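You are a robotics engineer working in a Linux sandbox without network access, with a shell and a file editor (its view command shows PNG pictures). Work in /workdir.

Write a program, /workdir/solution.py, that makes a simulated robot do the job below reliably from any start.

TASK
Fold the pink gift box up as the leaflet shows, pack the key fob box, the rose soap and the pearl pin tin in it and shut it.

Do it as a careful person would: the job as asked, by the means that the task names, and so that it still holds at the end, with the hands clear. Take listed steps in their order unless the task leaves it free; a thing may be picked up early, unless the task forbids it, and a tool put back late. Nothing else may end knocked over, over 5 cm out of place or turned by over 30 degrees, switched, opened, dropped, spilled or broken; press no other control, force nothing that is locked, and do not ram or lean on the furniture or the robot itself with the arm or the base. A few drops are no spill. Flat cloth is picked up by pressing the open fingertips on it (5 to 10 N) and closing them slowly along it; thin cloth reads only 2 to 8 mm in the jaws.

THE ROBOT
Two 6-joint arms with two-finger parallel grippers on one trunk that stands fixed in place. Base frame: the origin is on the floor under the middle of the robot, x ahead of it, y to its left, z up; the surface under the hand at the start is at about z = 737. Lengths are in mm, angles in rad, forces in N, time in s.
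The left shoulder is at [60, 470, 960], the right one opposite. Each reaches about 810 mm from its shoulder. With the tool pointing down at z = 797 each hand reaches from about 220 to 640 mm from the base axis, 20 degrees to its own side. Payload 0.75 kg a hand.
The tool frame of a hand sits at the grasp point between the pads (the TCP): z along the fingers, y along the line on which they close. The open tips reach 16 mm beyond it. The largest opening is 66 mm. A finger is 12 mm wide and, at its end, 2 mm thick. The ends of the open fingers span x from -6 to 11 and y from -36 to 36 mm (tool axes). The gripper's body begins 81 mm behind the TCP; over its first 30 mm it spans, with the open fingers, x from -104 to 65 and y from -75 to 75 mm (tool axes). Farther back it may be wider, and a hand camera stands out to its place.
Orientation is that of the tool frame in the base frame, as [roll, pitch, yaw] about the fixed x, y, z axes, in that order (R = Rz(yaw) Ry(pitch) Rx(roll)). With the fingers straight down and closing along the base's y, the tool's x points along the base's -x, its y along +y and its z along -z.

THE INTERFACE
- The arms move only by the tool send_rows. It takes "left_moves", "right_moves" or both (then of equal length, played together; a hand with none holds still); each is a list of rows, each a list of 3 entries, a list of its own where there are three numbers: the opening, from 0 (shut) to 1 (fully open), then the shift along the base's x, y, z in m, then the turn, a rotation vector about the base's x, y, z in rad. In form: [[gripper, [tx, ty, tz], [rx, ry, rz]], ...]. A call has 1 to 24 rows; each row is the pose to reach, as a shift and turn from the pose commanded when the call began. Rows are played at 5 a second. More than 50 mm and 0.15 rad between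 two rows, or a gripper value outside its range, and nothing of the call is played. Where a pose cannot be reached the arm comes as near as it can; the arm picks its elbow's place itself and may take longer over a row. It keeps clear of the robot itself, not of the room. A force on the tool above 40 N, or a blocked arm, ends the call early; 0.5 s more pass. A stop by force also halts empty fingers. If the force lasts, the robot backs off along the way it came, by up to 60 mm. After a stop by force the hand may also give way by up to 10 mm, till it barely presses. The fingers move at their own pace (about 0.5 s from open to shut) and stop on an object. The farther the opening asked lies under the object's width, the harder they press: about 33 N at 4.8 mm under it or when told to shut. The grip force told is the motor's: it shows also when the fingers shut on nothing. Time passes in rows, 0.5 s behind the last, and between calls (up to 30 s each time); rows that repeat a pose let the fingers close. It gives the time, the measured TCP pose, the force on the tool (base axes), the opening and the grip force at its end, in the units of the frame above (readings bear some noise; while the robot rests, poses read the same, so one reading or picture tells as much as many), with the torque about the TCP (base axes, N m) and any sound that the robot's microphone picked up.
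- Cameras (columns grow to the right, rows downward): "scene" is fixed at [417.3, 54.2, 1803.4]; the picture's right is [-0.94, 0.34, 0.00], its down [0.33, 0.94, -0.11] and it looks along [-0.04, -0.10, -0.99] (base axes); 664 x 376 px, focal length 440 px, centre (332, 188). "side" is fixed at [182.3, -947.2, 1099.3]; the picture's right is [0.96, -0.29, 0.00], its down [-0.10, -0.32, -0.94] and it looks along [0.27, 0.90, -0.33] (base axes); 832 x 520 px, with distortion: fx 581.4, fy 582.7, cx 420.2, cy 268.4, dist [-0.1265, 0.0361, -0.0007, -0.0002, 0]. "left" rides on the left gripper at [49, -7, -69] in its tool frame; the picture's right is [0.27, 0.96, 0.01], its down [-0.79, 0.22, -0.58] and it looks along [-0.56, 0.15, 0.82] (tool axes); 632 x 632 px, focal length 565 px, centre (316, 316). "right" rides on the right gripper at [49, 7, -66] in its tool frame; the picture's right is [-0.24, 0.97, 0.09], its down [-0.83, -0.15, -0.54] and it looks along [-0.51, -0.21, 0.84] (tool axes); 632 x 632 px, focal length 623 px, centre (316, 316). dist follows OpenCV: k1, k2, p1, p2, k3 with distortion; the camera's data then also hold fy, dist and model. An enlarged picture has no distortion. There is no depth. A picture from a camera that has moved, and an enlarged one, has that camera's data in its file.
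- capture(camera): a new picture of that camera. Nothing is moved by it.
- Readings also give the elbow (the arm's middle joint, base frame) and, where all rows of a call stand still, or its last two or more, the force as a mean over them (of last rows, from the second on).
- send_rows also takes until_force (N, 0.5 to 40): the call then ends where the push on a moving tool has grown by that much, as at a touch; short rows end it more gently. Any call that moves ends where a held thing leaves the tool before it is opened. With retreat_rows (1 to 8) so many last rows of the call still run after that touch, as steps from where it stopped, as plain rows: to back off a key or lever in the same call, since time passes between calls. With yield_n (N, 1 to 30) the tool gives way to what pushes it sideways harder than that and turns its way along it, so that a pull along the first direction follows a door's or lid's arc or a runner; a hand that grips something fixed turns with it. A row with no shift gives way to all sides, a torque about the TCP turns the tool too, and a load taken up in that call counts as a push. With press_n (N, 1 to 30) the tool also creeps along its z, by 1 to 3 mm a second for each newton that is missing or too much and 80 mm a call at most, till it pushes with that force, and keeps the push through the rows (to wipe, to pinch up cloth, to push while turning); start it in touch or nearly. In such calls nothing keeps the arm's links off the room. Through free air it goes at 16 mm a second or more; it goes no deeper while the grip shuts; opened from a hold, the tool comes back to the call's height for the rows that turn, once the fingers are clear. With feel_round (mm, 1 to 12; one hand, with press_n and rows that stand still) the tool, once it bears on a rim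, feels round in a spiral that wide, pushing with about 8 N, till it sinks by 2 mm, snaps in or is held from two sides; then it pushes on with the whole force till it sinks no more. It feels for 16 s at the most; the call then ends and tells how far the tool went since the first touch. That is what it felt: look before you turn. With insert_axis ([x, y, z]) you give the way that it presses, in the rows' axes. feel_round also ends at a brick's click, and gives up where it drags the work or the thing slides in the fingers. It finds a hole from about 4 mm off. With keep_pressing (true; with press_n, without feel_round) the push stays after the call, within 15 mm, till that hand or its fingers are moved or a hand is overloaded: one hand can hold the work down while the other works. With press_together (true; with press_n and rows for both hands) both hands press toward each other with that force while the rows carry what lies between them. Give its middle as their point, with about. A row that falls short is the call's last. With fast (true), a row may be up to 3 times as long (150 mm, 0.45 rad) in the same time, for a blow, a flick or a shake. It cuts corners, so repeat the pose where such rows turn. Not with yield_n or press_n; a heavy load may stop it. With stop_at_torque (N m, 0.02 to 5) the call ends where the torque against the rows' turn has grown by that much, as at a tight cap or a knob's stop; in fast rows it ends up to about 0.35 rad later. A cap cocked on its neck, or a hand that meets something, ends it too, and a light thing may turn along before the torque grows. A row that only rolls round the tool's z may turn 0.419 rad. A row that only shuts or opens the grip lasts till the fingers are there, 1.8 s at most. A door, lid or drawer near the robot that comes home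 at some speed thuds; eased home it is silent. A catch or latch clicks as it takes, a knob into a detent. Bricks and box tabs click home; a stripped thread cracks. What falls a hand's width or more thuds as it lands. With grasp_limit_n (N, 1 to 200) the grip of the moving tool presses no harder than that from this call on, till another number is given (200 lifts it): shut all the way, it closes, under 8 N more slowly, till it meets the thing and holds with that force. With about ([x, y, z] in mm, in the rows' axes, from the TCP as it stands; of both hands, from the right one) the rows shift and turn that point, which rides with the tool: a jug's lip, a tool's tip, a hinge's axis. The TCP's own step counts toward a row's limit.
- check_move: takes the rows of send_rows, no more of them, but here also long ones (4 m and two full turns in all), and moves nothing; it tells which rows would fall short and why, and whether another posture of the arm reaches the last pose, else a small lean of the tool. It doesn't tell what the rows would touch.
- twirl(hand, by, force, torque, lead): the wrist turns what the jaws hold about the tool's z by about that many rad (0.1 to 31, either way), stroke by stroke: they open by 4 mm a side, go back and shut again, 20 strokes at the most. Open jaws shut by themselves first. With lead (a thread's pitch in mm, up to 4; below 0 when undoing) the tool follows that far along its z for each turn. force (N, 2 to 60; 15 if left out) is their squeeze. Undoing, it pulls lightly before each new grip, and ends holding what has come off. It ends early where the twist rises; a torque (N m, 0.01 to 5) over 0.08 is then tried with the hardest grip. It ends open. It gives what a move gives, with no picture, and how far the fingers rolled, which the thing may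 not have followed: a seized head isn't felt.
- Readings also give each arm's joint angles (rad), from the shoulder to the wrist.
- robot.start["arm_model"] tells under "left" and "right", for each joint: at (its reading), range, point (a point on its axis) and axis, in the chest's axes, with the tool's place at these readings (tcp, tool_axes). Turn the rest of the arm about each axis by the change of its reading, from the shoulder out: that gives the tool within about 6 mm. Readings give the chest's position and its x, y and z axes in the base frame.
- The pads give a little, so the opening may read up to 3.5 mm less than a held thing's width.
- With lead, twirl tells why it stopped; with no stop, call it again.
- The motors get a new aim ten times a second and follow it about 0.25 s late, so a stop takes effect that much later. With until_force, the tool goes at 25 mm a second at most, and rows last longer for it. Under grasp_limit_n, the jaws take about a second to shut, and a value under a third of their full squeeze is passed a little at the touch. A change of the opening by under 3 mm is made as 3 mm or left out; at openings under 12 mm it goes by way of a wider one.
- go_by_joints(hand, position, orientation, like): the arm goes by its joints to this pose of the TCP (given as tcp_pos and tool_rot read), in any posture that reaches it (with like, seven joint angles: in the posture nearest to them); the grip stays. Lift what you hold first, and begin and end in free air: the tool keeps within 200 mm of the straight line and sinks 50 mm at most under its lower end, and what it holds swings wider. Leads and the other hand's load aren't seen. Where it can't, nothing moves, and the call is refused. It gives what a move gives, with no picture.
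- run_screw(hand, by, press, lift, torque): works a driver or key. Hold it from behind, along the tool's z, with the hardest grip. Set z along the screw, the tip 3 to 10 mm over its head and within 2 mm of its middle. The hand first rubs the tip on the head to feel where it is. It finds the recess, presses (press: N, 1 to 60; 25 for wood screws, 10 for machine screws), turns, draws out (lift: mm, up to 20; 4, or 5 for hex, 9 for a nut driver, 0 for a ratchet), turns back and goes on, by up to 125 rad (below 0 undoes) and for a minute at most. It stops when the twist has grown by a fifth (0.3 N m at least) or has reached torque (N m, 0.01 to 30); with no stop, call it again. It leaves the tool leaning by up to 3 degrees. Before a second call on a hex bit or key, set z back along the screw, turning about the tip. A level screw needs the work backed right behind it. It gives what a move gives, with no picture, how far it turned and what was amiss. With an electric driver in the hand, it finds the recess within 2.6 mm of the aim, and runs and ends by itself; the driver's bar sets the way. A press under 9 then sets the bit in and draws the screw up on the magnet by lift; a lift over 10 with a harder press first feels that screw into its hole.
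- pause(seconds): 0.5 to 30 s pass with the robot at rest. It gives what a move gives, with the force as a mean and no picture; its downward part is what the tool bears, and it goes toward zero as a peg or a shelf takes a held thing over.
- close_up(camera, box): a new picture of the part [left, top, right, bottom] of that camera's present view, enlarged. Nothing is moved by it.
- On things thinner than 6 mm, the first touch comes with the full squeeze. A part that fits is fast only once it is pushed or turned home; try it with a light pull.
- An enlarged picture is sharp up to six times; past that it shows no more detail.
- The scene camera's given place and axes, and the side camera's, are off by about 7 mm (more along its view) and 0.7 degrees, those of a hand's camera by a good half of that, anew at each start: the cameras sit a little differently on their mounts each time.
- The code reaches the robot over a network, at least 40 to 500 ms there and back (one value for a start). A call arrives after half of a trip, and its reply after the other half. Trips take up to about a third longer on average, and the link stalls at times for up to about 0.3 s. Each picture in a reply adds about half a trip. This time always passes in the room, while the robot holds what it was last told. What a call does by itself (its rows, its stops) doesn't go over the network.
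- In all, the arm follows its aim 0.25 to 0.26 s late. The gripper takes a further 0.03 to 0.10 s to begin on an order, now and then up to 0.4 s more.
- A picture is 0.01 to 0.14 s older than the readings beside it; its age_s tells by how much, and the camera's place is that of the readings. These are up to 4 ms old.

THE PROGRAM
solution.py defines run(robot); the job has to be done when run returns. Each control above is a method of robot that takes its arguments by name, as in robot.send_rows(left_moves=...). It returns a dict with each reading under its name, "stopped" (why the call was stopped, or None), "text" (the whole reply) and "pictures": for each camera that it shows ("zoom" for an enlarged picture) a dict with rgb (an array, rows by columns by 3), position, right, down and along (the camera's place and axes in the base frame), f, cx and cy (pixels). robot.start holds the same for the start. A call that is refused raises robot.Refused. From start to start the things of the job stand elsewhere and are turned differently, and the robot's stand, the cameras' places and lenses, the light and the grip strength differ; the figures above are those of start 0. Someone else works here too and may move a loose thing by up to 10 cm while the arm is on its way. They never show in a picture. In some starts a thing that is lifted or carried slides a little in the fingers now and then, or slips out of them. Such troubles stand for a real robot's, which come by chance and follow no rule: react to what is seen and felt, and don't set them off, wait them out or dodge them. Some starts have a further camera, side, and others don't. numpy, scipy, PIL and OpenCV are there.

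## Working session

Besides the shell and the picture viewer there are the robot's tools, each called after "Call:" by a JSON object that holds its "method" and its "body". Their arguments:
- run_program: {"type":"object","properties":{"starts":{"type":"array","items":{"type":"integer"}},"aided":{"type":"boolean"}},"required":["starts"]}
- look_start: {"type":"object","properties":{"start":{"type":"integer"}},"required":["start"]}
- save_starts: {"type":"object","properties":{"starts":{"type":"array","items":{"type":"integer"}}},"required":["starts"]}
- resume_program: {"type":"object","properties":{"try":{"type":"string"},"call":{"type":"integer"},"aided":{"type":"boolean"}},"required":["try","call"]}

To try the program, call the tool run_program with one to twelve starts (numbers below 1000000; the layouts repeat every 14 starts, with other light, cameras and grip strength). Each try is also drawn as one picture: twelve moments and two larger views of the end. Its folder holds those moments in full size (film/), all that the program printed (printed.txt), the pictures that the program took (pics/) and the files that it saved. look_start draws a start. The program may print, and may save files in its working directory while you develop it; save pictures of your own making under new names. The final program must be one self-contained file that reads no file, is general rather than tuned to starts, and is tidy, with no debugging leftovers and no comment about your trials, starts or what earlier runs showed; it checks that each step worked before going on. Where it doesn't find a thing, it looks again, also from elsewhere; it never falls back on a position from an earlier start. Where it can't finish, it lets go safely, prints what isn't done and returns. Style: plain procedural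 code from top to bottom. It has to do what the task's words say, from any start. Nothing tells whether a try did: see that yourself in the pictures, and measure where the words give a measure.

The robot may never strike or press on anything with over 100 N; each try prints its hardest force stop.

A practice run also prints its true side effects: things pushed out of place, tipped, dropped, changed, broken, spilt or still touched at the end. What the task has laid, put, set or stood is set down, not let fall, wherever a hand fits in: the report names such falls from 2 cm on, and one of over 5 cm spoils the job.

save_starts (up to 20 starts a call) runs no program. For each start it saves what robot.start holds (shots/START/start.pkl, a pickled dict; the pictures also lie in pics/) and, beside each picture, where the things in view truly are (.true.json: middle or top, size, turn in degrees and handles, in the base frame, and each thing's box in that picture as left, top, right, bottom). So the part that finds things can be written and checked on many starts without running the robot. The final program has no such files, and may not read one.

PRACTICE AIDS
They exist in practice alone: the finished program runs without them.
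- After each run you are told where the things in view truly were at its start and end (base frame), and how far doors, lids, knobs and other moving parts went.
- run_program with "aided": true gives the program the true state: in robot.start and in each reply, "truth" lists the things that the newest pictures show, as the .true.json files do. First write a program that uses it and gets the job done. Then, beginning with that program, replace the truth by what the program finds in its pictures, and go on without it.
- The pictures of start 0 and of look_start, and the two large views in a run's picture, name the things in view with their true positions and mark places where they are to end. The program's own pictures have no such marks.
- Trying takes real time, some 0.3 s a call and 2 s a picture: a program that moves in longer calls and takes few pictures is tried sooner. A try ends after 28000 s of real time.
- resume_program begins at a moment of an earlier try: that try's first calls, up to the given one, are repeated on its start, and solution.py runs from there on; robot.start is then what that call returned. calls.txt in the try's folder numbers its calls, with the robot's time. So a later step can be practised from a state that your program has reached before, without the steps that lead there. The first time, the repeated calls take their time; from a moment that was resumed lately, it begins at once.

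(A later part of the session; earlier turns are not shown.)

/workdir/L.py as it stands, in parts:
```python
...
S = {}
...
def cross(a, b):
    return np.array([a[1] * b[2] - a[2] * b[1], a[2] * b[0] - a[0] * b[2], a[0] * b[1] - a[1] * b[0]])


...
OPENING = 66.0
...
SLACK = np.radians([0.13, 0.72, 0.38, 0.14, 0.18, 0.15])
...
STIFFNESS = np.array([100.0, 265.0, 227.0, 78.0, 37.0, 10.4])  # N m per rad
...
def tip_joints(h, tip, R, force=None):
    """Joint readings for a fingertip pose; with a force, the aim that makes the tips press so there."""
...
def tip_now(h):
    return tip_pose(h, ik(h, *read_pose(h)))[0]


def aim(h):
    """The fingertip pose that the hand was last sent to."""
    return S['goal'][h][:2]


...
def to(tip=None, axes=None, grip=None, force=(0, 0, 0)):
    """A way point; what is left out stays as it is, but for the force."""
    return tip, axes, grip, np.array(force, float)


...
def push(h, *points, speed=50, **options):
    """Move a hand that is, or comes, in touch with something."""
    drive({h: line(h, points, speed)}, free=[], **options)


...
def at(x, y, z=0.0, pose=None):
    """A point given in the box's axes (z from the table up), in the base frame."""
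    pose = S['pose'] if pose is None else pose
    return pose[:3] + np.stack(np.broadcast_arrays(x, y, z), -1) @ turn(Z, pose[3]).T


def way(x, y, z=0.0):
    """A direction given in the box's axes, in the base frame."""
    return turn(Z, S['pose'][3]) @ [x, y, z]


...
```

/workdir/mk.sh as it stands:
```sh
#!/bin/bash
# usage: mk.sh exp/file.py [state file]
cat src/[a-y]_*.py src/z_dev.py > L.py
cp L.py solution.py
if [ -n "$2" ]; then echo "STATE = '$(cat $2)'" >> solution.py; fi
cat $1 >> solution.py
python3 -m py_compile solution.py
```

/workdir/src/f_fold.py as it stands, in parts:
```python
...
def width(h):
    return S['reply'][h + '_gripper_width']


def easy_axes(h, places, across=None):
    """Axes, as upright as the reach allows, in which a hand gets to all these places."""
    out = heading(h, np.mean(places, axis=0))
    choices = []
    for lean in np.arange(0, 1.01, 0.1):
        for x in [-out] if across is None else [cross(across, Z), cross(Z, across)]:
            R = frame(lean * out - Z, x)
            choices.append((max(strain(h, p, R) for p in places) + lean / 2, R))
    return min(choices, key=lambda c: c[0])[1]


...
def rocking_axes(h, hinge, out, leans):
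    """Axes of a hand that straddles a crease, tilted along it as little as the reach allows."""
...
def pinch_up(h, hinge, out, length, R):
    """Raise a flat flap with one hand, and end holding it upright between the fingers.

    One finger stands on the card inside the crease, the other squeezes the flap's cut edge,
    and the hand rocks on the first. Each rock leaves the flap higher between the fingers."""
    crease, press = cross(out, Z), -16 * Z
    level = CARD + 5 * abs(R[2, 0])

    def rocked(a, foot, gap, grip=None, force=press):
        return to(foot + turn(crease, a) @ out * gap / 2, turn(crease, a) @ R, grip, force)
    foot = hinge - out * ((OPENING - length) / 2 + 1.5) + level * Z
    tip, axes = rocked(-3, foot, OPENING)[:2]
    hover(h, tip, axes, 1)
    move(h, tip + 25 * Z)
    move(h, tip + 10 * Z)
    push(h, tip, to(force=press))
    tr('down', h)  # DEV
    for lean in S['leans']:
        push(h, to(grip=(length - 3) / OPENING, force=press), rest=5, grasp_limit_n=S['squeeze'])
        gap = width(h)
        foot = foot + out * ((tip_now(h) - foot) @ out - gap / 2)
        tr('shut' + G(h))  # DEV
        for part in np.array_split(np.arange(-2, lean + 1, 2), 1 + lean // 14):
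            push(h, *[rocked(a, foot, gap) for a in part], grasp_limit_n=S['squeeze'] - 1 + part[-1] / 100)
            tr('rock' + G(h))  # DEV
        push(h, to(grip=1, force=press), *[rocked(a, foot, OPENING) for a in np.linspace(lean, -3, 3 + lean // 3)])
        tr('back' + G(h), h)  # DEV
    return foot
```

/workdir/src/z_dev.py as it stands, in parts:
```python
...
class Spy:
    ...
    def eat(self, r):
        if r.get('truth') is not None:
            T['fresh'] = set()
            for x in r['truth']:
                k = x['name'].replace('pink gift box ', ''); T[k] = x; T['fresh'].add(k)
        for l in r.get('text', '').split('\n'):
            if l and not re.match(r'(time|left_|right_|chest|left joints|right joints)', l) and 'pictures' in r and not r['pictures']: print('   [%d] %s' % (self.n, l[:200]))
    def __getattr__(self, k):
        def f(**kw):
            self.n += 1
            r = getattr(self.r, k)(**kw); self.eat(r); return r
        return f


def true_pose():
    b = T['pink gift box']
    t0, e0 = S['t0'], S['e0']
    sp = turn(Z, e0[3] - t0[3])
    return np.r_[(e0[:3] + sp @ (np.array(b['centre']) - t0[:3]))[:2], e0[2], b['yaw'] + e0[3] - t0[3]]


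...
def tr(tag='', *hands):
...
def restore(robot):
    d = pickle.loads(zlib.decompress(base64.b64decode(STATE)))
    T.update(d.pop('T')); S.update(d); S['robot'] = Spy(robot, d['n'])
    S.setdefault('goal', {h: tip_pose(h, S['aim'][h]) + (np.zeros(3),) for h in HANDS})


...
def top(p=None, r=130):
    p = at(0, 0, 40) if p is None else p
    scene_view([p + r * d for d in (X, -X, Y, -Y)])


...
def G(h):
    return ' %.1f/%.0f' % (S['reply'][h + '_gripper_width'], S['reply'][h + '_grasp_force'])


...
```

```bash
cd /workdir; python3 - <<'EOF'
s=open('src/f_fold.py').read()
i=s.index("    for lean in S['leans']:"); j=s.index("    return foot")
s=s[:i]+'''    for lean in S['leans']:
        push(h, to(grip=(length - 3) / OPENING, force=press), rest=5, grasp_limit_n=S['squeeze'])
        gap = width(h)
        foot = foot + out * ((tip_now(h) - foot) @ out - gap / 2)
        tr('shut' + G(h))  # DEV
        push(h, rocked(-3, foot - out * S['pull'], gap), speed=25)
        tr('pull' + G(h), h)  # DEV
        for part in np.array_split(np.arange(-2, lean + 1, 2), 1 + lean // 8):
            push(h, *[rocked(a, foot - out * (S['pull'] + a / 3), gap) for a in part], grasp_limit_n=S['squeeze'] - 1 + part[-1] / 100)
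            tr('rock' + G(h), h)  # DEV
        foot = foot + out * ((tip_now(h) - foot) @ out - gap / 2 * np.cos(np.radians(lean)))
        push(h, rocked(lean, foot, gap), rocked(lean, foot, OPENING, 1), *[rocked(a, foot, OPENING) for a in np.linspace(lean, -3, 3 + lean // 3)])
        tr('back' + G(h), h)  # DEV
'''+s[j:]
s=s.replace("crease, press = cross(out, Z), -16 * Z","crease, press = cross(out, Z), -min(19, 27 - friction(h, hinge, R)) * Z")
s=s.replace("def easy_axes(",'''def friction(h, tip, R):
    """How much the joints' friction adds to the force that a hand reads when it presses down."""
    return np.abs(tip_joints(h, tip + Z, R) - tip_joints(h, tip, R)) @ (SLACK * STIFFNESS) * 1000


def easy_axes(''')
s=s.replace("tr('down', h)","tr('down %.0f' % press[2], h)")
open('src/f_fold.py','w').write(s)
s=open('src/z_dev.py').read()
s=s.replace("r = getattr(self.r, k)(**kw); self.eat(r); return r","r = getattr(self.r, k)(**kw); self.eat(r)\n            if 'short by' in r.get('text', ''): print([(m, [(round(g, 2), (np.array(t) * 1000).round(1).tolist(), np.round(w, 3).tolist()) for g, t, w in kw[m][:3]]) for m in kw if 'moves' in m], r['right_joint angles'])\n            return r")
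open('src/z_dev.py','w').write(s)
EOF
cat > exp/e14.py <<'EOF'
def run(robot):
    restore(robot)
    for h, x, y, ox, oy, L, sq, leans, pull in (('right', -86.5, 65, -1, 0, 53, 12, (24,), 15), ('right', 86.5, 45, 1, 0, 53, 12, (24,), 15),
            ('right', -82.1, 228, -1, 0, 45, 12, (24,), 15), ('right', 82.1, 228, 1, 0, 45, 12, (24,), 10),
            ('right', 0, 287.2, 0, 1, 46.3, 12, (24,), 10), ('left', 0, -141.2, 0, -1, 51.3, 12, (24,), 10)):
        S['squeeze'], S['leans'], S['pull'] = sq, leans, pull
        R = rocking_axes(h, at(x, y), way(ox, oy), (-3, 20, 45))
        print('FLAP', x, y, sq, leans, 'tilt', np.degrees(np.arcsin(R[2, 0])).round())
        pinch_up(h, at(x, y), way(ox, oy), L, R)
        push(h, to(), aim(h)[0] + 30 * Z); top(r=300); tr('done'); S['pose'] = true_pose()
EOF
./mk.sh exp/e14.py runs/027_start4/slid.state
```

```text
(no output)
```

Call:
{"method": "resume_program", "body": {"try": "027_start4", "call": 41, "aided": true}}

```text
start 4: the program ran to its end; ended at 305 s after 83 calls; force stops 0; side effects: none; picture: runs/029_start4/film.png
truly, at the start (base frame, mm): pink gift box middle [395.0, -13.0, 735.0], turned -179.0 degrees; key fob box middle [404.0, 385.0, 743.0], turned 174.0 degrees; pink gift box inside top [395.0, -15.0, 737.0], turned -179.0 degrees; rose soap middle [523.0, 276.0, 743.0], turned -164.0 degrees; pearl pin tin middle [251.0, 241.0, 743.0], turned 58.0 degrees; pink gift box right side middle [282.0, -16.0, 735.0], turned to -0.0 degrees (shut 90.0, open 0.0); pink gift box front wall middle [393.0, 95.0, 735.0], turned to -0.0 degrees (shut 90.0, open 0.0); pink gift box right front ear middle [280.0, 92.0, 735.0], turned to -0.0 degrees (shut 90.0, open 0.0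); pink gift box wall top middle [392.0, 125.0, 735.0], turned to -0.0 degrees (shut 90.0, open 0.0); pink gift box back wall middle [397.0, -121.0, 735.0], turned to -0.0 degrees (shut 90.0, open 0.0); pink gift box inner wall middle [391.0, 154.0, 735.0], turned to -0.0 degrees (shut 90.0, open 0.0); pink gift box right back ear middle [284.0, -123.0, 735.0], turned to 0.0 degrees (shut 90.0, open 0.0); pink gift box left side middle [508.0, -11.0, 735.0], turned to -0.0 degrees (shut 90.0, open 0.0); pink gift box left front ear middle [506.0, 97.0, 735.0], turned to -0.0 degrees (shut 90.0, open 0.0); pink gift box left back ear middle [510.0, -118.0, 735.0], turned to 0.0 degrees (shut 90.0, open 0.0); pink gift box lid middle [399.0, -224.0, 735.0], turned to 0.0 degrees (shut 90.0, open 0.0)
truly, at the end (base frame, mm): pink gift box middle [395.0, -22.0, 735.0], turned 177.0 degrees; key fob box middle [404.0, 385.0, 743.0], turned 174.0 degrees; pink gift box inside top [395.0, -24.0, 737.0], turned 177.0 degrees; rose soap middle [523.0, 276.0, 743.0], turned -164.0 degrees; pearl pin tin middle [251.0, 241.0, 743.0], turned 58.0 degrees; pink gift box inner wall middle [403.0, 145.0, 735.0], turned to -0.0 degrees (shut 90.0, open 0.0); pink gift box lid flap middle [380.0, -331.0, 739.0], turned to 10.6 degrees (shut 90.0, open 0.0); pink gift box wall top middle [401.0, 116.0, 735.0], turned to 0.3 degrees (shut 90.0, open 0.0); pink gift box front wall middle [400.0, 86.0, 735.0], turned to -0.0 degrees (shut 90.0, open 0.0); pink gift box lid middle [385.0, -234.0, 735.0], turned to 0.0 degrees (shut 90.0, open 0.0); pink gift box right front ear middle [288.0, 90.0, 740.0], turned to 0.0 degrees (shut 90.0, open 0.0); pink gift box left front ear middle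 [513.0, 80.0, 735.0], turned to 0.0 degrees (shut 90.0, open 0.0); pink gift box right lid wing middle [283.0, -232.0, 735.0], turned to 0.2 degrees (shut 90.0, open 0.0); pink gift box left lid wing middle [487.0, -242.0, 735.0], turned to 0.1 degrees (shut 90.0, open 0.0); grey plug middle [339.0, -504.0, 740.0], turned 1.0 degrees; pink gift box right side middle [282.0, -17.0, 740.0], turned to 9.7 degrees (shut 90.0, open 0.0)
truly, parts that move: pink gift box right side turns from 90 (shut) to 0 (open) degrees: -0 at the start, -0 to 29.2 on the way, 9.7 at the end; pink gift box front wall turns from 90 (shut) to 0 (open) degrees: -0 at the start, -0.1 to 0.1 on the way, -0 at the end; pink gift box right front ear turns from 90 (shut) to 0 (open) degrees: -0 at the start, -0 to -0 on the way, 0 at the end; pink gift box wall top turns from 90 (shut) to 0 (open) degrees: -0 at the start, -0.1 to 14.1 on the way, 0.3 at the end; pink gift box back wall turns from 90 (shut) to 0 (open) degrees: -0 at the start, -0.1 to 0.1 on the way, 0 at the end; pink gift box inner wall turns from 90 (shut) to 0 (open) degrees: -0 at the start, -0 to 15.5 on the way, -0 at the end; pink gift box right back ear turns from 90 (shut) to 0 (open) degrees: 0 at the start, 0 to 0 on the way, 0 at the end; pink gift box left side turns from 90 (shut) to 0 (open) degrees: -0 at the start, -0 to 13.8 on the way, 0.1 at the end
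.8/10 Rs=9.7 box[1. 0.] -1 t0 | r [105.1 226.1   2.4] e[ 8.4 -1.9 -0.1] F[12.  7. 26.]
[91] rock 53.2/9 Rs=9.7 Rw=8.3 box[-3. -1.] -1 t0 | r [101.  224.9   5.5] e[ 5.7 -3.1 -0.3] F[12.  6. 24.]
[92] rock 42.5/0 Rs=9.7 box[-5. -1.] -1 t0 | r [ 93.7 224.1   7.8] e[ 1.5 -3.9 -1.7] F[ 8.  3. 20.]
[93] rock 41.8/0 Rs=9.7 box[-5. -1.] -1 t0 | r [ 92.1 224.2   9.8] e[ 2.7 -3.8 -2.4] F[10.  4. 23.]
[94] rock 41.0/0 Rs=9.7 box[-5. -1.] -1 t0 | r [ 90.9 224.3  12.1] e[ 4.5 -3.7 -2.7] F[12.  5. 24.]
[95] back 66.0/0 Rs=9.7 box[-9. -3.] 0 t0 | r [ 98.2 223.7   2.9] e[-1.  -4.3  0.8] F[-1. -3.  8.]
[97] done Rs=9.7 box[-9. -3.] 0 t0
FLAP 0 287.2 12 (24,) tilt 5.0
[102] down -17 Rs=9.7 box[0. 0.] 0 t0 | r [ -0.6 308.    1.9] e[-0.6 -0.9  0.2] F[ 2.  0. 24.]
[103] shut 49.5/9 Rs=9.7 box[-0.  4.] 0 t0
[104] pull 49.5/10 Rs=9.7 box[-0.  3.] 0 t0 | r [ -2.1 309.6   1.6] e[-2.1  8.5 -0.6] F[ 5. 10. 23.]
[105] rock 49.0/9 Rs=9.7 flap=8.1 box[-1. -0.] 0 t0 | r [ -3.5 306.8   4.7] e[-3.5  7.1 -0.5] F[ 7. 10. 23.]
[106] rock 48.8/10 Rs=9.7 flap=16.9 box[-1. -2.] 0 t0 | r [ -5.1 303.7   8.3] e[-5.1  7.1 -0.3] F[ 7. 10. 25.]
[107] rock 48.2/9 Rs=9.7 flap=23.3 box[-2. -4.] 0 t0 | r [ -6.3 301.2  10.7] e[-6.3  7.3 -0.4] F[ 8. 12. 26.]
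[108] rock 47.8/10 Rs=9.7 flap=30.1 box[-3. -6.] 0 t0 | r [ -8.1 297.1  13. ] e[-8.1  6.1 -0.5] F[ 6.  9. 27.]
[109] back 65.8/1 Rs=9.7 flap=10.6 box[ -2. -10.] 0 t0 | r [ -4.5 306.8   2. ] e[-4.5 -0.7  0.2] F[-5. -0.  7.]
[111] done Rs=9.7 flap=10.6 box[ -2. -10.] 0 t0
FLAP 0 -141.2 12 (24,) tilt -20.0
[115] down -18 Rs=9.7 flap=10.6 box[1. 0.] 0 t0 | l [  -0.3 -165.5    3.9] e[-0.3 -0.2  0.9] F[-3.  3. 22.]
[116] shut 59.5/10 Rs=9.7 flap=10.6 box[-1. -5.] 0 t0
[117] pull 59.2/10 Rs=9.7 flap=10.6 box[-2. -5.] 1 t0 | l [  -1.2 -167.4    3.7] e[-1.2 -9.3  0.6] F[  9. -11.  28.]
[118] rock 59.0/9 Rs=9.7 top=4.3 in=4.2 flap=10.6 box[-3. -3.] 1 t0 | l [  -1.8 -165.8    7.3] e[-1.8 -9.   0.6] F[ 10. -13.  29.]
[119] rock 58.8/9 Rs=9.7 top=8.2 in=8.4 flap=10.6 box[-5. -1.] 1 t0 | l [  -3.4 -162.5   11.2] e[-3.4 -9.   0.3] F[ 10. -12.  28.]
[120] rock 58.2/9 Rs=9.7 top=11.4 in=11.9 flap=10.6 box[-7.  1.] 1 t0 | l [  -5.  -159.2   14.2] e[-5.  -8.5  0.3] F[ 10. -14.  28.]
[121] rock 57.8/10 Rs=9.7 top=14.1 in=15.5 flap=10.6 box[-7.  3.] 1 t0 | l [  -6.1 -155.7   16.9] e[-6.1 -8.1  0.1] F[ 10. -12.  30.]
[122] back 65.5/0 Rs=9.7 flap=10.6 box[-4.  1.] 1 t0 | l [  -1.6 -164.9    3.9] e[-1.6 -3.4  0.9] F[-5.  6. 11.]
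[124] done Rs=9.7 flap=10.6 box[-4.  1.] 1 t0
```

```bash
cd /workdir; head -n 45 runs/029_start4/printed.txt | cut -c1-330
```

```text
FLAP -86.5 65 12 (24,) tilt -10.0
[46] down -19  box[0. 0.] 0 t0 | r [-112.8   64.6    2.8] e[-1.3 -0.4  0.7] F[ 3.  2. 22.]
[47] shut 57.5/10  box[-3.  0.] 0 t0
[48] pull 54.0/9  box[4. 3.] -2 t0 | r [-105.3   71.4    3.1] e[-7.   6.4  0.7] F[-3. -0. 14.]
[49] rock 53.0/9 Ls=6.4 box[7. 4.] -2 t0 | r [-102.3   73.2    6.1] e[-5.4  8.2  0.2] F[-10.  -6.  14.]
[50] rock 52.8/9 Ls=13.8 box[11.  6.] -2 t0 | r [-97.2  75.3   9.7] e[-3.4 10.3 -0.1] F[-10.  -6.  13.]
[51] rock 49.0/0  box[13.  7.] -2 t0 | r [-92.7  75.7  11.9] e[-1.8 10.7 -0.9] F[-8. -5. 13.]
[52] rock 48.8/0  box[14.  8.] -2 t0 | r [-90.   76.2  14.1] e[-2.1 11.2 -1.4] F[-8. -6. 12.]
[53] back 64.5/0  box[15.  7.] -2 t0 | r [-101.1   75.8    3. ] e[-4.4 10.8  0.9] F[12. 11. 26.]
[55] done  box[15.  7.] -2 t0
FLAP 86.5 45 12 (24,) tilt -5.0
[60] down -19  box[0. 0.] 0 t0 | r [111.9  47.    3. ] e[0.4 2.  1.3] F[-1.  0. 27.]
[61] shut 58.8/10  box[3. 0.] 0 t0
[62] pull 58.8/10  box[ 1. -1.] 0 t0 | r [111.8  45.3   3.1] e[13.3  0.3  1.2] F[12. 12. 30.]
[63] rock 58.5/9 Rs=8.1 box[-1. -2.] 0 t0 | r [109.5  44.1   6.7] e[12.4 -0.9  1.2] F[11. 11. 30.]
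[64] rock 58.0/10 Rs=16.7 box[-3. -4.] -1 t0 | r [106.   41.9  10.7] e[12.2 -3.1  1.1] F[10.  9. 30.]
[65] rock 57.5/10 Rs=22.8 box[-5. -5.] -1 t0 | r [103.2  40.7  13.5] e[12.1 -4.3  1. ] F[12. 11. 30.]
[66] rock 57.0/9 Rs=29.2 box[-7. -6.] -1 t0 | r [99.8 39.2 16.1] e[11.8 -5.8  0.7] F[12. 11. 30.]
[67] back 65.8/0 Rs=9.7 box[-7. -3.] -1 t0 | r [107.9  44.5   3.1] e[ 2.  -0.5  1.4] F[-2. -7. 14.]
[69] done Rs=9.7 box[-7. -3.] -1 t0
FLAP -82.1 228 12 (24,) tilt 10.0
[74] down -19 Rs=9.7 box[0. 0.] 0 t0 | r [-102.9  228.     2.3] e[ 0.1 -0.   0.1] F[ 2.  2. 30.]
[75] shut 56.0/10 Rs=9.7 box[-3.  1.] 1 t0
[76] pull 53.5/9 Rs=9.7 box[3. 1.] 0 t0 | r [-96.3 229.5   2.9] e[-6.9  1.5  0.5] F[-10.  -3.  12.]
[77] rock 52.8/8 Rs=9.7 Lw=7.6 box[7. 2.] 0 t0 | r [-91.6 230.2   5.6] e[-3.6  2.2 -0.2] F[-7. -3. 12.]
[78] rock 42.8/0 Rs=9.7 box[8. 1.] 0 t0 | r [-84.6 230.3   7.9] e[ 0.3  2.3 -1.8] F[-5. -2. 10.]
[79] rock 42.2/0 Rs=9.7 box[9. 1.] 0 t0 | r [-82.  230.5  10.5] e[ 0.1  2.5 -2. ] F[-6. -3. 10.]
[80] rock 42.2/0 Rs=9.7 box[10.  2.] -1 t0 | r [-78.2 230.3  12.4] e[ 0.8  2.3 -2.8] F[-7. -1. 10.]
[81] back 65.2/0 Rs=9.7 box[13. -1.] -1 t0 | r [-86.3 228.    2.2] e[-0.7 -0.   0.1] F[ 8.  6. 26.]
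[83] done Rs=9.7 box[13. -1.] -1 t0
FLAP 82.1 228 12 (24,) tilt 10.0
[88] down -16 Rs=9.7 box[0. 0.] 0 t0 | r [103.1 227.2   2.9] e[ 0.  -0.8  0.8] F[ 2.  0. 32.]
[89] shut 54.0/10 Rs=9.7 box[2. 1.] -1 t0
[90] pull 53.8/10 Rs=9.7 box[1. 0.] -1 t0 | r [105.1 226.1   2.4] e[ 8.4 -1.9 -0.1] F[12.  7. 26.]
[91] rock 53.2/9 Rs=9.7 Rw=8.3 box[-3. -1.] -1 t0 | r [101.  224.9   5.5] e[ 5.7 -3.1 -0.3] F[12.  6. 24.]
[92] rock 42.5/0 Rs=9.7 box[-5. -1.] -1 t0 | r [ 93.7 224.1   7.8] e[ 1.5 -3.9 -1.7] F[ 8.  3. 20.]
[93] rock 41.8/0 Rs=9.7 box[-5. -1.] -1 t0 | r [ 92.1 224.2   9.8] e[ 2.7 -3.8 -2.4] F[10.  4. 23.]
[94] rock 41.0/0 Rs=9.7 box[-5. -1.] -1 t0 | r [ 90.9 224.3  12.1] e[ 4.5 -3.7 -2.7] F[12.  5. 24.]
[95] back 66.0/0 Rs=9.7 box[-9. -3.] 0 t0 | r [ 98.2 223.7   2.9] e[-1.  -4.3  0.8] F[-1. -3.  8.]
[97] done Rs=9.7 box[-9. -3.] 0 t0
FLAP 0 287.2 12 (24,) tilt 5.0
[102] down -17 Rs=9.7 box[0. 0.] 0 t0 | r [ -0.6 308.    1.9] e[-0.6 -0.9  0.2] F[ 2.  0. 24.]
[103] shut 49.5/9 Rs=9.7 box[-0.  4.] 0 t0
[104] pull 49.5/10 Rs=9.7 box[-0.  3.] 0 t0 | r [ -2.1 309.6   1.6] e[-2.1  8.5 -0.6] F[ 5. 10. 23.]
[105] rock 49.0/9 Rs=9.7 flap=8.1 box[-1. -0.] 0 t0 | r [ -3.5 306.8   4.7] e[-3.5  7.1 -0.5] F[ 7. 10. 23.]
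```

```bash
cd /workdir && ls && ls src exp runs | head -100 && cat mk.sh && cat src/a_head.py src/b_arm.py
```

```text
L.py
__pycache__
a1.py
a2.py
a3.py
exp
geo.py
lay.py
mk.sh
pics
runs
sheet.py
shots
solution.py
src
start0
tab.py
util.py
v
exp:
e1.py
e10.py
e11.py
e12.py
e13.py
e14.py
e2.py
e3.py
e4.py
e5.py
e6.py
e7.py
e8.py
e9.py

runs:
002_start0
003_start4
004_start0
005_start17
005_start4
006_start6
007_start6
008_start6
009_start0
010_start0
011_start0
012_start0
013_start0
014_start0
015_start0
016_start0
017_start0
018_start0
019_start0
020_start0
021_start0
022_start0
023_start0
024_start0
025_start0
026_start0
027_start4
028_start4
029_start4

src:
a_head.py
b_arm.py
c_see.py
d_cal.py
f_fold.py
kin.py
lib0.py
vis0.py
z_dev.py
#!/bin/bash
# usage: mk.sh exp/file.py [state file]
cat src/[a-y]_*.py src/z_dev.py > L.py
cp L.py solution.py
if [ -n "$2" ]; then echo "STATE = '$(cat $2)'" >> solution.py; fi
cat $1 >> solution.py
python3 -m py_compile solution.py
"""Fold the pink mailer box, pack the three gifts and shut it."""
import re

import cv2
import numpy as np
from scipy.optimize import least_squares
from scipy.spatial.transform import Rotation

HANDS = ('left', 'right')
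OTHER = {'left': 'right', 'right': 'left'}
X, Y, Z = np.eye(3)

# What the program knows at the moment: readings, commands, calibration, box.
S = {}


# ---------------------------------------------------------------- geometry

def unit(v):
    return np.asarray(v, float) / np.linalg.norm(v)


def rot(v):
    return cv2.Rodrigues(np.asarray(v, float))[0]


def rvec(R):
    return Rotation.from_matrix(R).as_rotvec()


def turn(axis, degrees):
    return rot(np.radians(degrees) * np.asarray(axis, float))


def cross(a, b):
    return np.array([a[1] * b[2] - a[2] * b[1], a[2] * b[0] - a[0] * b[2], a[0] * b[1] - a[1] * b[0]])


def frame(z, x):
    """Tool axes with the fingers along z and the tool's x as near to x as can be."""
    z = unit(z)
    x = unit(x - z * (z @ x))
    return np.column_stack([x, cross(z, x), z])


# ---------------------------------------------------------------- the arms

MIRROR = {'left': -1.0, 'right': 1.0}
SHOULDER = {'left': np.array([60.0, 470.0, 960.0]), 'right': np.array([60.0, -470.0, 960.0])}
UPPER, BEND, FORE, WRIST = 305.85, 0.1960, 300.0, 199.8
FLANGE = np.array([[0.0, 0.0, 1.0], [0.0, 1.0, 0.0], [-1.0, 0.0, 0.0]])
TIP = np.array([3.0, 0.0, 15.0])  # middle of the fingers' ends, in tool axes
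OPENING = 66.0
# How far friction lets each joint trail its command, and how far it sags per N m.
SLACK = np.radians([0.13, 0.72, 0.38, 0.14, 0.18, 0.15])
SAG = np.radians([0.0, 0.125, 0.14, 0.6, 0.28, 2.0])
STIFFNESS = np.array([100.0, 265.0, 227.0, 78.0, 37.0, 10.4])  # N m per rad


def fk(h, q):
    """TCP and tool axes for six joint angles."""
    R = rot(MIRROR[h] * q[0] * Z)
    p = SHOULDER[h] + R @ rot((q[1] + BEND) * Y)[:, 2] * UPPER
    R = R @ rot((q[1] + q[2] - np.pi / 2) * Y)
    p = p + R[:, 0] * FORE
    R = R @ rot(MIRROR[h] * q[3] * X) @ rot(q[4] * Y) @ rot(MIRROR[h] * q[5] * X)
    return p + R[:, 0] * WRIST, R @ FLANGE


def ik(h, p, R):
    """Joint angles, elbow up, for a pose of the TCP."""
    m = MIRROR[h]
    w = p - WRIST * R[:, 2] - SHOULDER[h]
    d = np.clip(np.linalg.norm(w), 50, UPPER + FORE - 0.01)
    yaw = np.arctan2(w[1], w[0])
    lean = np.arctan2(np.hypot(w[0], w[1]), w[2]) - np.arccos((UPPER**2 + d**2 - FORE**2) / (2 * UPPER * d)) - BEND
    elbow = np.pi - np.arccos((UPPER**2 + FORE**2 - d**2) / (2 * UPPER * FORE)) + BEND
    M = (rot(yaw * Z) @ rot((lean + elbow - np.pi / 2) * Y)).T @ R @ FLANGE.T
    return np.array([m * yaw, lean, elbow, m * np.arctan2(M[1, 0], -M[2, 0]),
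                     np.arccos(np.clip(M[0, 0], -1, 1)), m * np.arctan2(M[0, 1], M[0, 2])])


def sag(h, q):
    """How far the arm's weight turns each joint past its command."""
    def energy(q):
        p, R = fk(h, q)
        return 9.81e-3 * (1.35 * p[2] - 193.4 * R[2, 2] - 9 * R[2, 0] + 260 * np.cos(q[1] + BEND))
    here = energy(q)
    return SAG * np.array([0.0] + [(here - energy(q + 1e-4 * e)) / 1e-4 for e in np.eye(6)[1:]])


def read_pose(h, reply=None):
    reply = reply or S['reply']
    return np.array(reply[h + '_tcp_pos'], float), Rotation.from_euler('xyz', reply[h + '_tool_rot']).as_matrix()


def tip_pose(h, q):
    """True place of the fingertips, and the tool's axes, at these joint readings."""
    p, R = fk(h, q + S['offset'][h])
    return p + R @ TIP, R


def tip_joints(h, tip, R, force=None):
    """Joint readings for a fingertip pose; with a force, the aim that makes the tips press so there."""
    q = ik(h, tip - R @ TIP, R) - S['offset'][h]
    if force is None or not np.any(force):
        return q
    here = tip_pose(h, q)[0]
    levers = np.array([tip_pose(h, q + 1e-4 * e)[0] - here for e in np.eye(6)]) * 10
    return q + levers @ force / STIFFNESS


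def tip_now(h):
    return tip_pose(h, ik(h, *read_pose(h)))[0]


def aim(h):
    """The fingertip pose that the hand was last sent to."""
    return S['goal'][h][:2]


def take_over(h):
    """Make the hand's present pose the one that further moves begin from."""
    q = ik(h, *read_pose(h))
    S['aim'][h], S['drag'][h], S['bias'][h] = q, np.zeros(6), np.zeros(6)
    S['command'][h] = fk(h, q - 0.5 * sag(h, q))
    S['goal'][h] = tip_pose(h, q) + (np.zeros(3),)


def begin(robot):
    S.clear()
    S.update(robot=robot, reply=robot.start, aim={}, goal={}, drag={}, bias={}, command={}, mount={}, fingers={},
             offset={h: np.zeros(6) for h in HANDS}, grip={h: 1.0 for h in HANDS})
    for h in HANDS:
        take_over(h)


def commands(h, path):
    """Poses to command so that the soft joints follow the path of (joints, grip)."""
    out = []
    for q, grip in path:
        S['drag'][h] = np.clip(S['drag'][h] + (q - S['aim'][h]) / 6e-4, -1, 1)
        S['aim'][h], S['grip'][h] = q, grip
        out.append(fk(h, q - sag(h, q) + SLACK * S['drag'][h] - S['bias'][h]) + (grip,))
    return out


def split_long_rows(poses):
    """Put rows in between wherever a step is longer than the robot takes."""
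    last = dict(S['command'])
    out = {h: [] for h in poses}
    for row in zip(*poses.values()):
        steps = [(p - last[h][0], rvec(R @ last[h][1].T)) for h, (p, R, _) in zip(poses, row)]
        n = 1 + int(max(max(np.linalg.norm(d) / 48, np.linalg.norm(w) / 0.145) for d, w in steps))
        for h, (p, R, grip), (d, w) in zip(poses, row, steps):
            out[h] += [(last[h][0] + d * k / n, rot(w * k / n) @ last[h][1], grip) for k in range(1, n + 1)]
            last[h] = p, R
    return out


def drive(paths, free, rest=1, **options):
    """Play paths of (joints, grip). Hands named in free end in the air: their miss is learnt."""
    n = max(len(path) for path in paths.values()) + rest
    poses = split_long_rows({h: commands(h, (path + path[-1:] * n)[:n]) for h, path in paths.items()})
    for i in range(0, len(next(iter(poses.values()))), 20):
        for h in poses:
            p0, R0 = S['command'][h]
            part = poses[h][i:i + 20]
            options[h + '_moves'] = [[float(g), ((p - p0) / 1000).tolist(), rvec(R @ R0.T).tolist()] for p, R, g in part]
            S['command'][h] = part[-1][:2]
        S['reply'] = S['robot'].send_rows(**options)
        short = [float(mm) + 50 * float(rad) for mm, rad in re.findall(r'short by ([\d.]+) mm and ([\d.]+)', S['reply']['text'])]
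        if S['reply']['stopped'] or max(short, default=0) > 6:
            for h in poses:
                take_over(h)
            raise RuntimeError('a move was stopped: %s' % (S['reply']['stopped'] or 'out of reach'))
    for h in free:
        S['bias'][h] = S['bias'][h] + 0.8 * (ik(h, *read_pose(h)) - S['aim'][h])


def to(tip=None, axes=None, grip=None, force=(0, 0, 0)):
    """A way point; what is left out stays as it is, but for the force."""
    return tip, axes, grip, np.array(force, float)


def line(h, points, speed):
    """Path of (joints, grip) along straight lines through way points, or through places of the tips."""
    (p0, R0, f0), grip = S['goal'][h], S['grip'][h]
    path = []
    for point in points:
        p, R, g, f = point if isinstance(point, tuple) else to(point)
        p, R, grip = p0 if p is None else p, R0 if R is None else R, grip if g is None else g
        w = rvec(R @ R0.T)
        n = 1 + int(max(np.linalg.norm(p - p0) * 5 / speed, np.linalg.norm(w) / 0.13, np.linalg.norm(f - f0) / 6))
        for t in np.arange(1, n + 1) / n:
            path.append((tip_joints(h, p0 + (p - p0) * t, rot(w * t) @ R0, f0 + (f - f0) * t), grip))
        p0, R0, f0 = S['goal'][h] = p, R, f
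    return path


def move(h, *points, speed=160):
    """Move a hand through the air."""
    drive({h: line(h, points, speed)}, free=[h], rest=2)


def push(h, *points, speed=50, **options):
    """Move a hand that is, or comes, in touch with something."""
    drive({h: line(h, points, speed)}, free=[], **options)


def swing(goals, grip=None):
    """Take hands by their joints to poses (tip, axes) in the free air."""
    paths = {}
    for h, (tip, R) in goals.items():
        q0, q1 = S['aim'][h], tip_joints(h, tip, R)
        n = 2 + int(max(np.linalg.norm(tip - aim(h)[0]) / 38, np.abs(q1 - q0).max() / 0.12))
        paths[h] = [(q0 + (q1 - q0) * k / n, S['grip'][h] if grip is None else grip) for k in range(1, n + 1)]
        S['goal'][h] = tip, R, np.zeros(3)
    drive(paths, free=list(goals), rest=3)


def heading(h, p):
    """Level direction from a shoulder to a point."""
    return unit((p - SHOULDER[h]) * [1, 1, 0])


def park(*hands):
    """Take hands up and aside, out of the scene camera's view of the work."""
    places = {h: SHOULDER[h] + [230, -150 * MIRROR[h], 90] for h in hands}
    swing({h: (p, frame(-Z, -heading(h, p))) for h, p in places.items()})


def strain(h, tip, R):
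    """0 for a pose that the arm takes with ease, over 1 for one that it should not be sent to."""
    q = np.degrees(tip_joints(h, tip, R))
    return max(0, (75 - q[2]) / 40, (q[2] - 150) / 18, (q[1] - 48) / 19, (40 - q[4]) / 24, (q[4] - 105) / 16,
               (abs(q[3]) - 90) / 50, (abs(q[5]) - 145) / 24)



def together(speed=50, **points):
    """Move both hands at once, each through its own way points, so that they end together."""
    paths = {h: line(h, points[h], speed) for h in points}
    n = max(len(path) for path in paths.values())
    drive({h: [path[k * len(path) // n] for k in range(n)] for h, path in paths.items()}, free=[])
```

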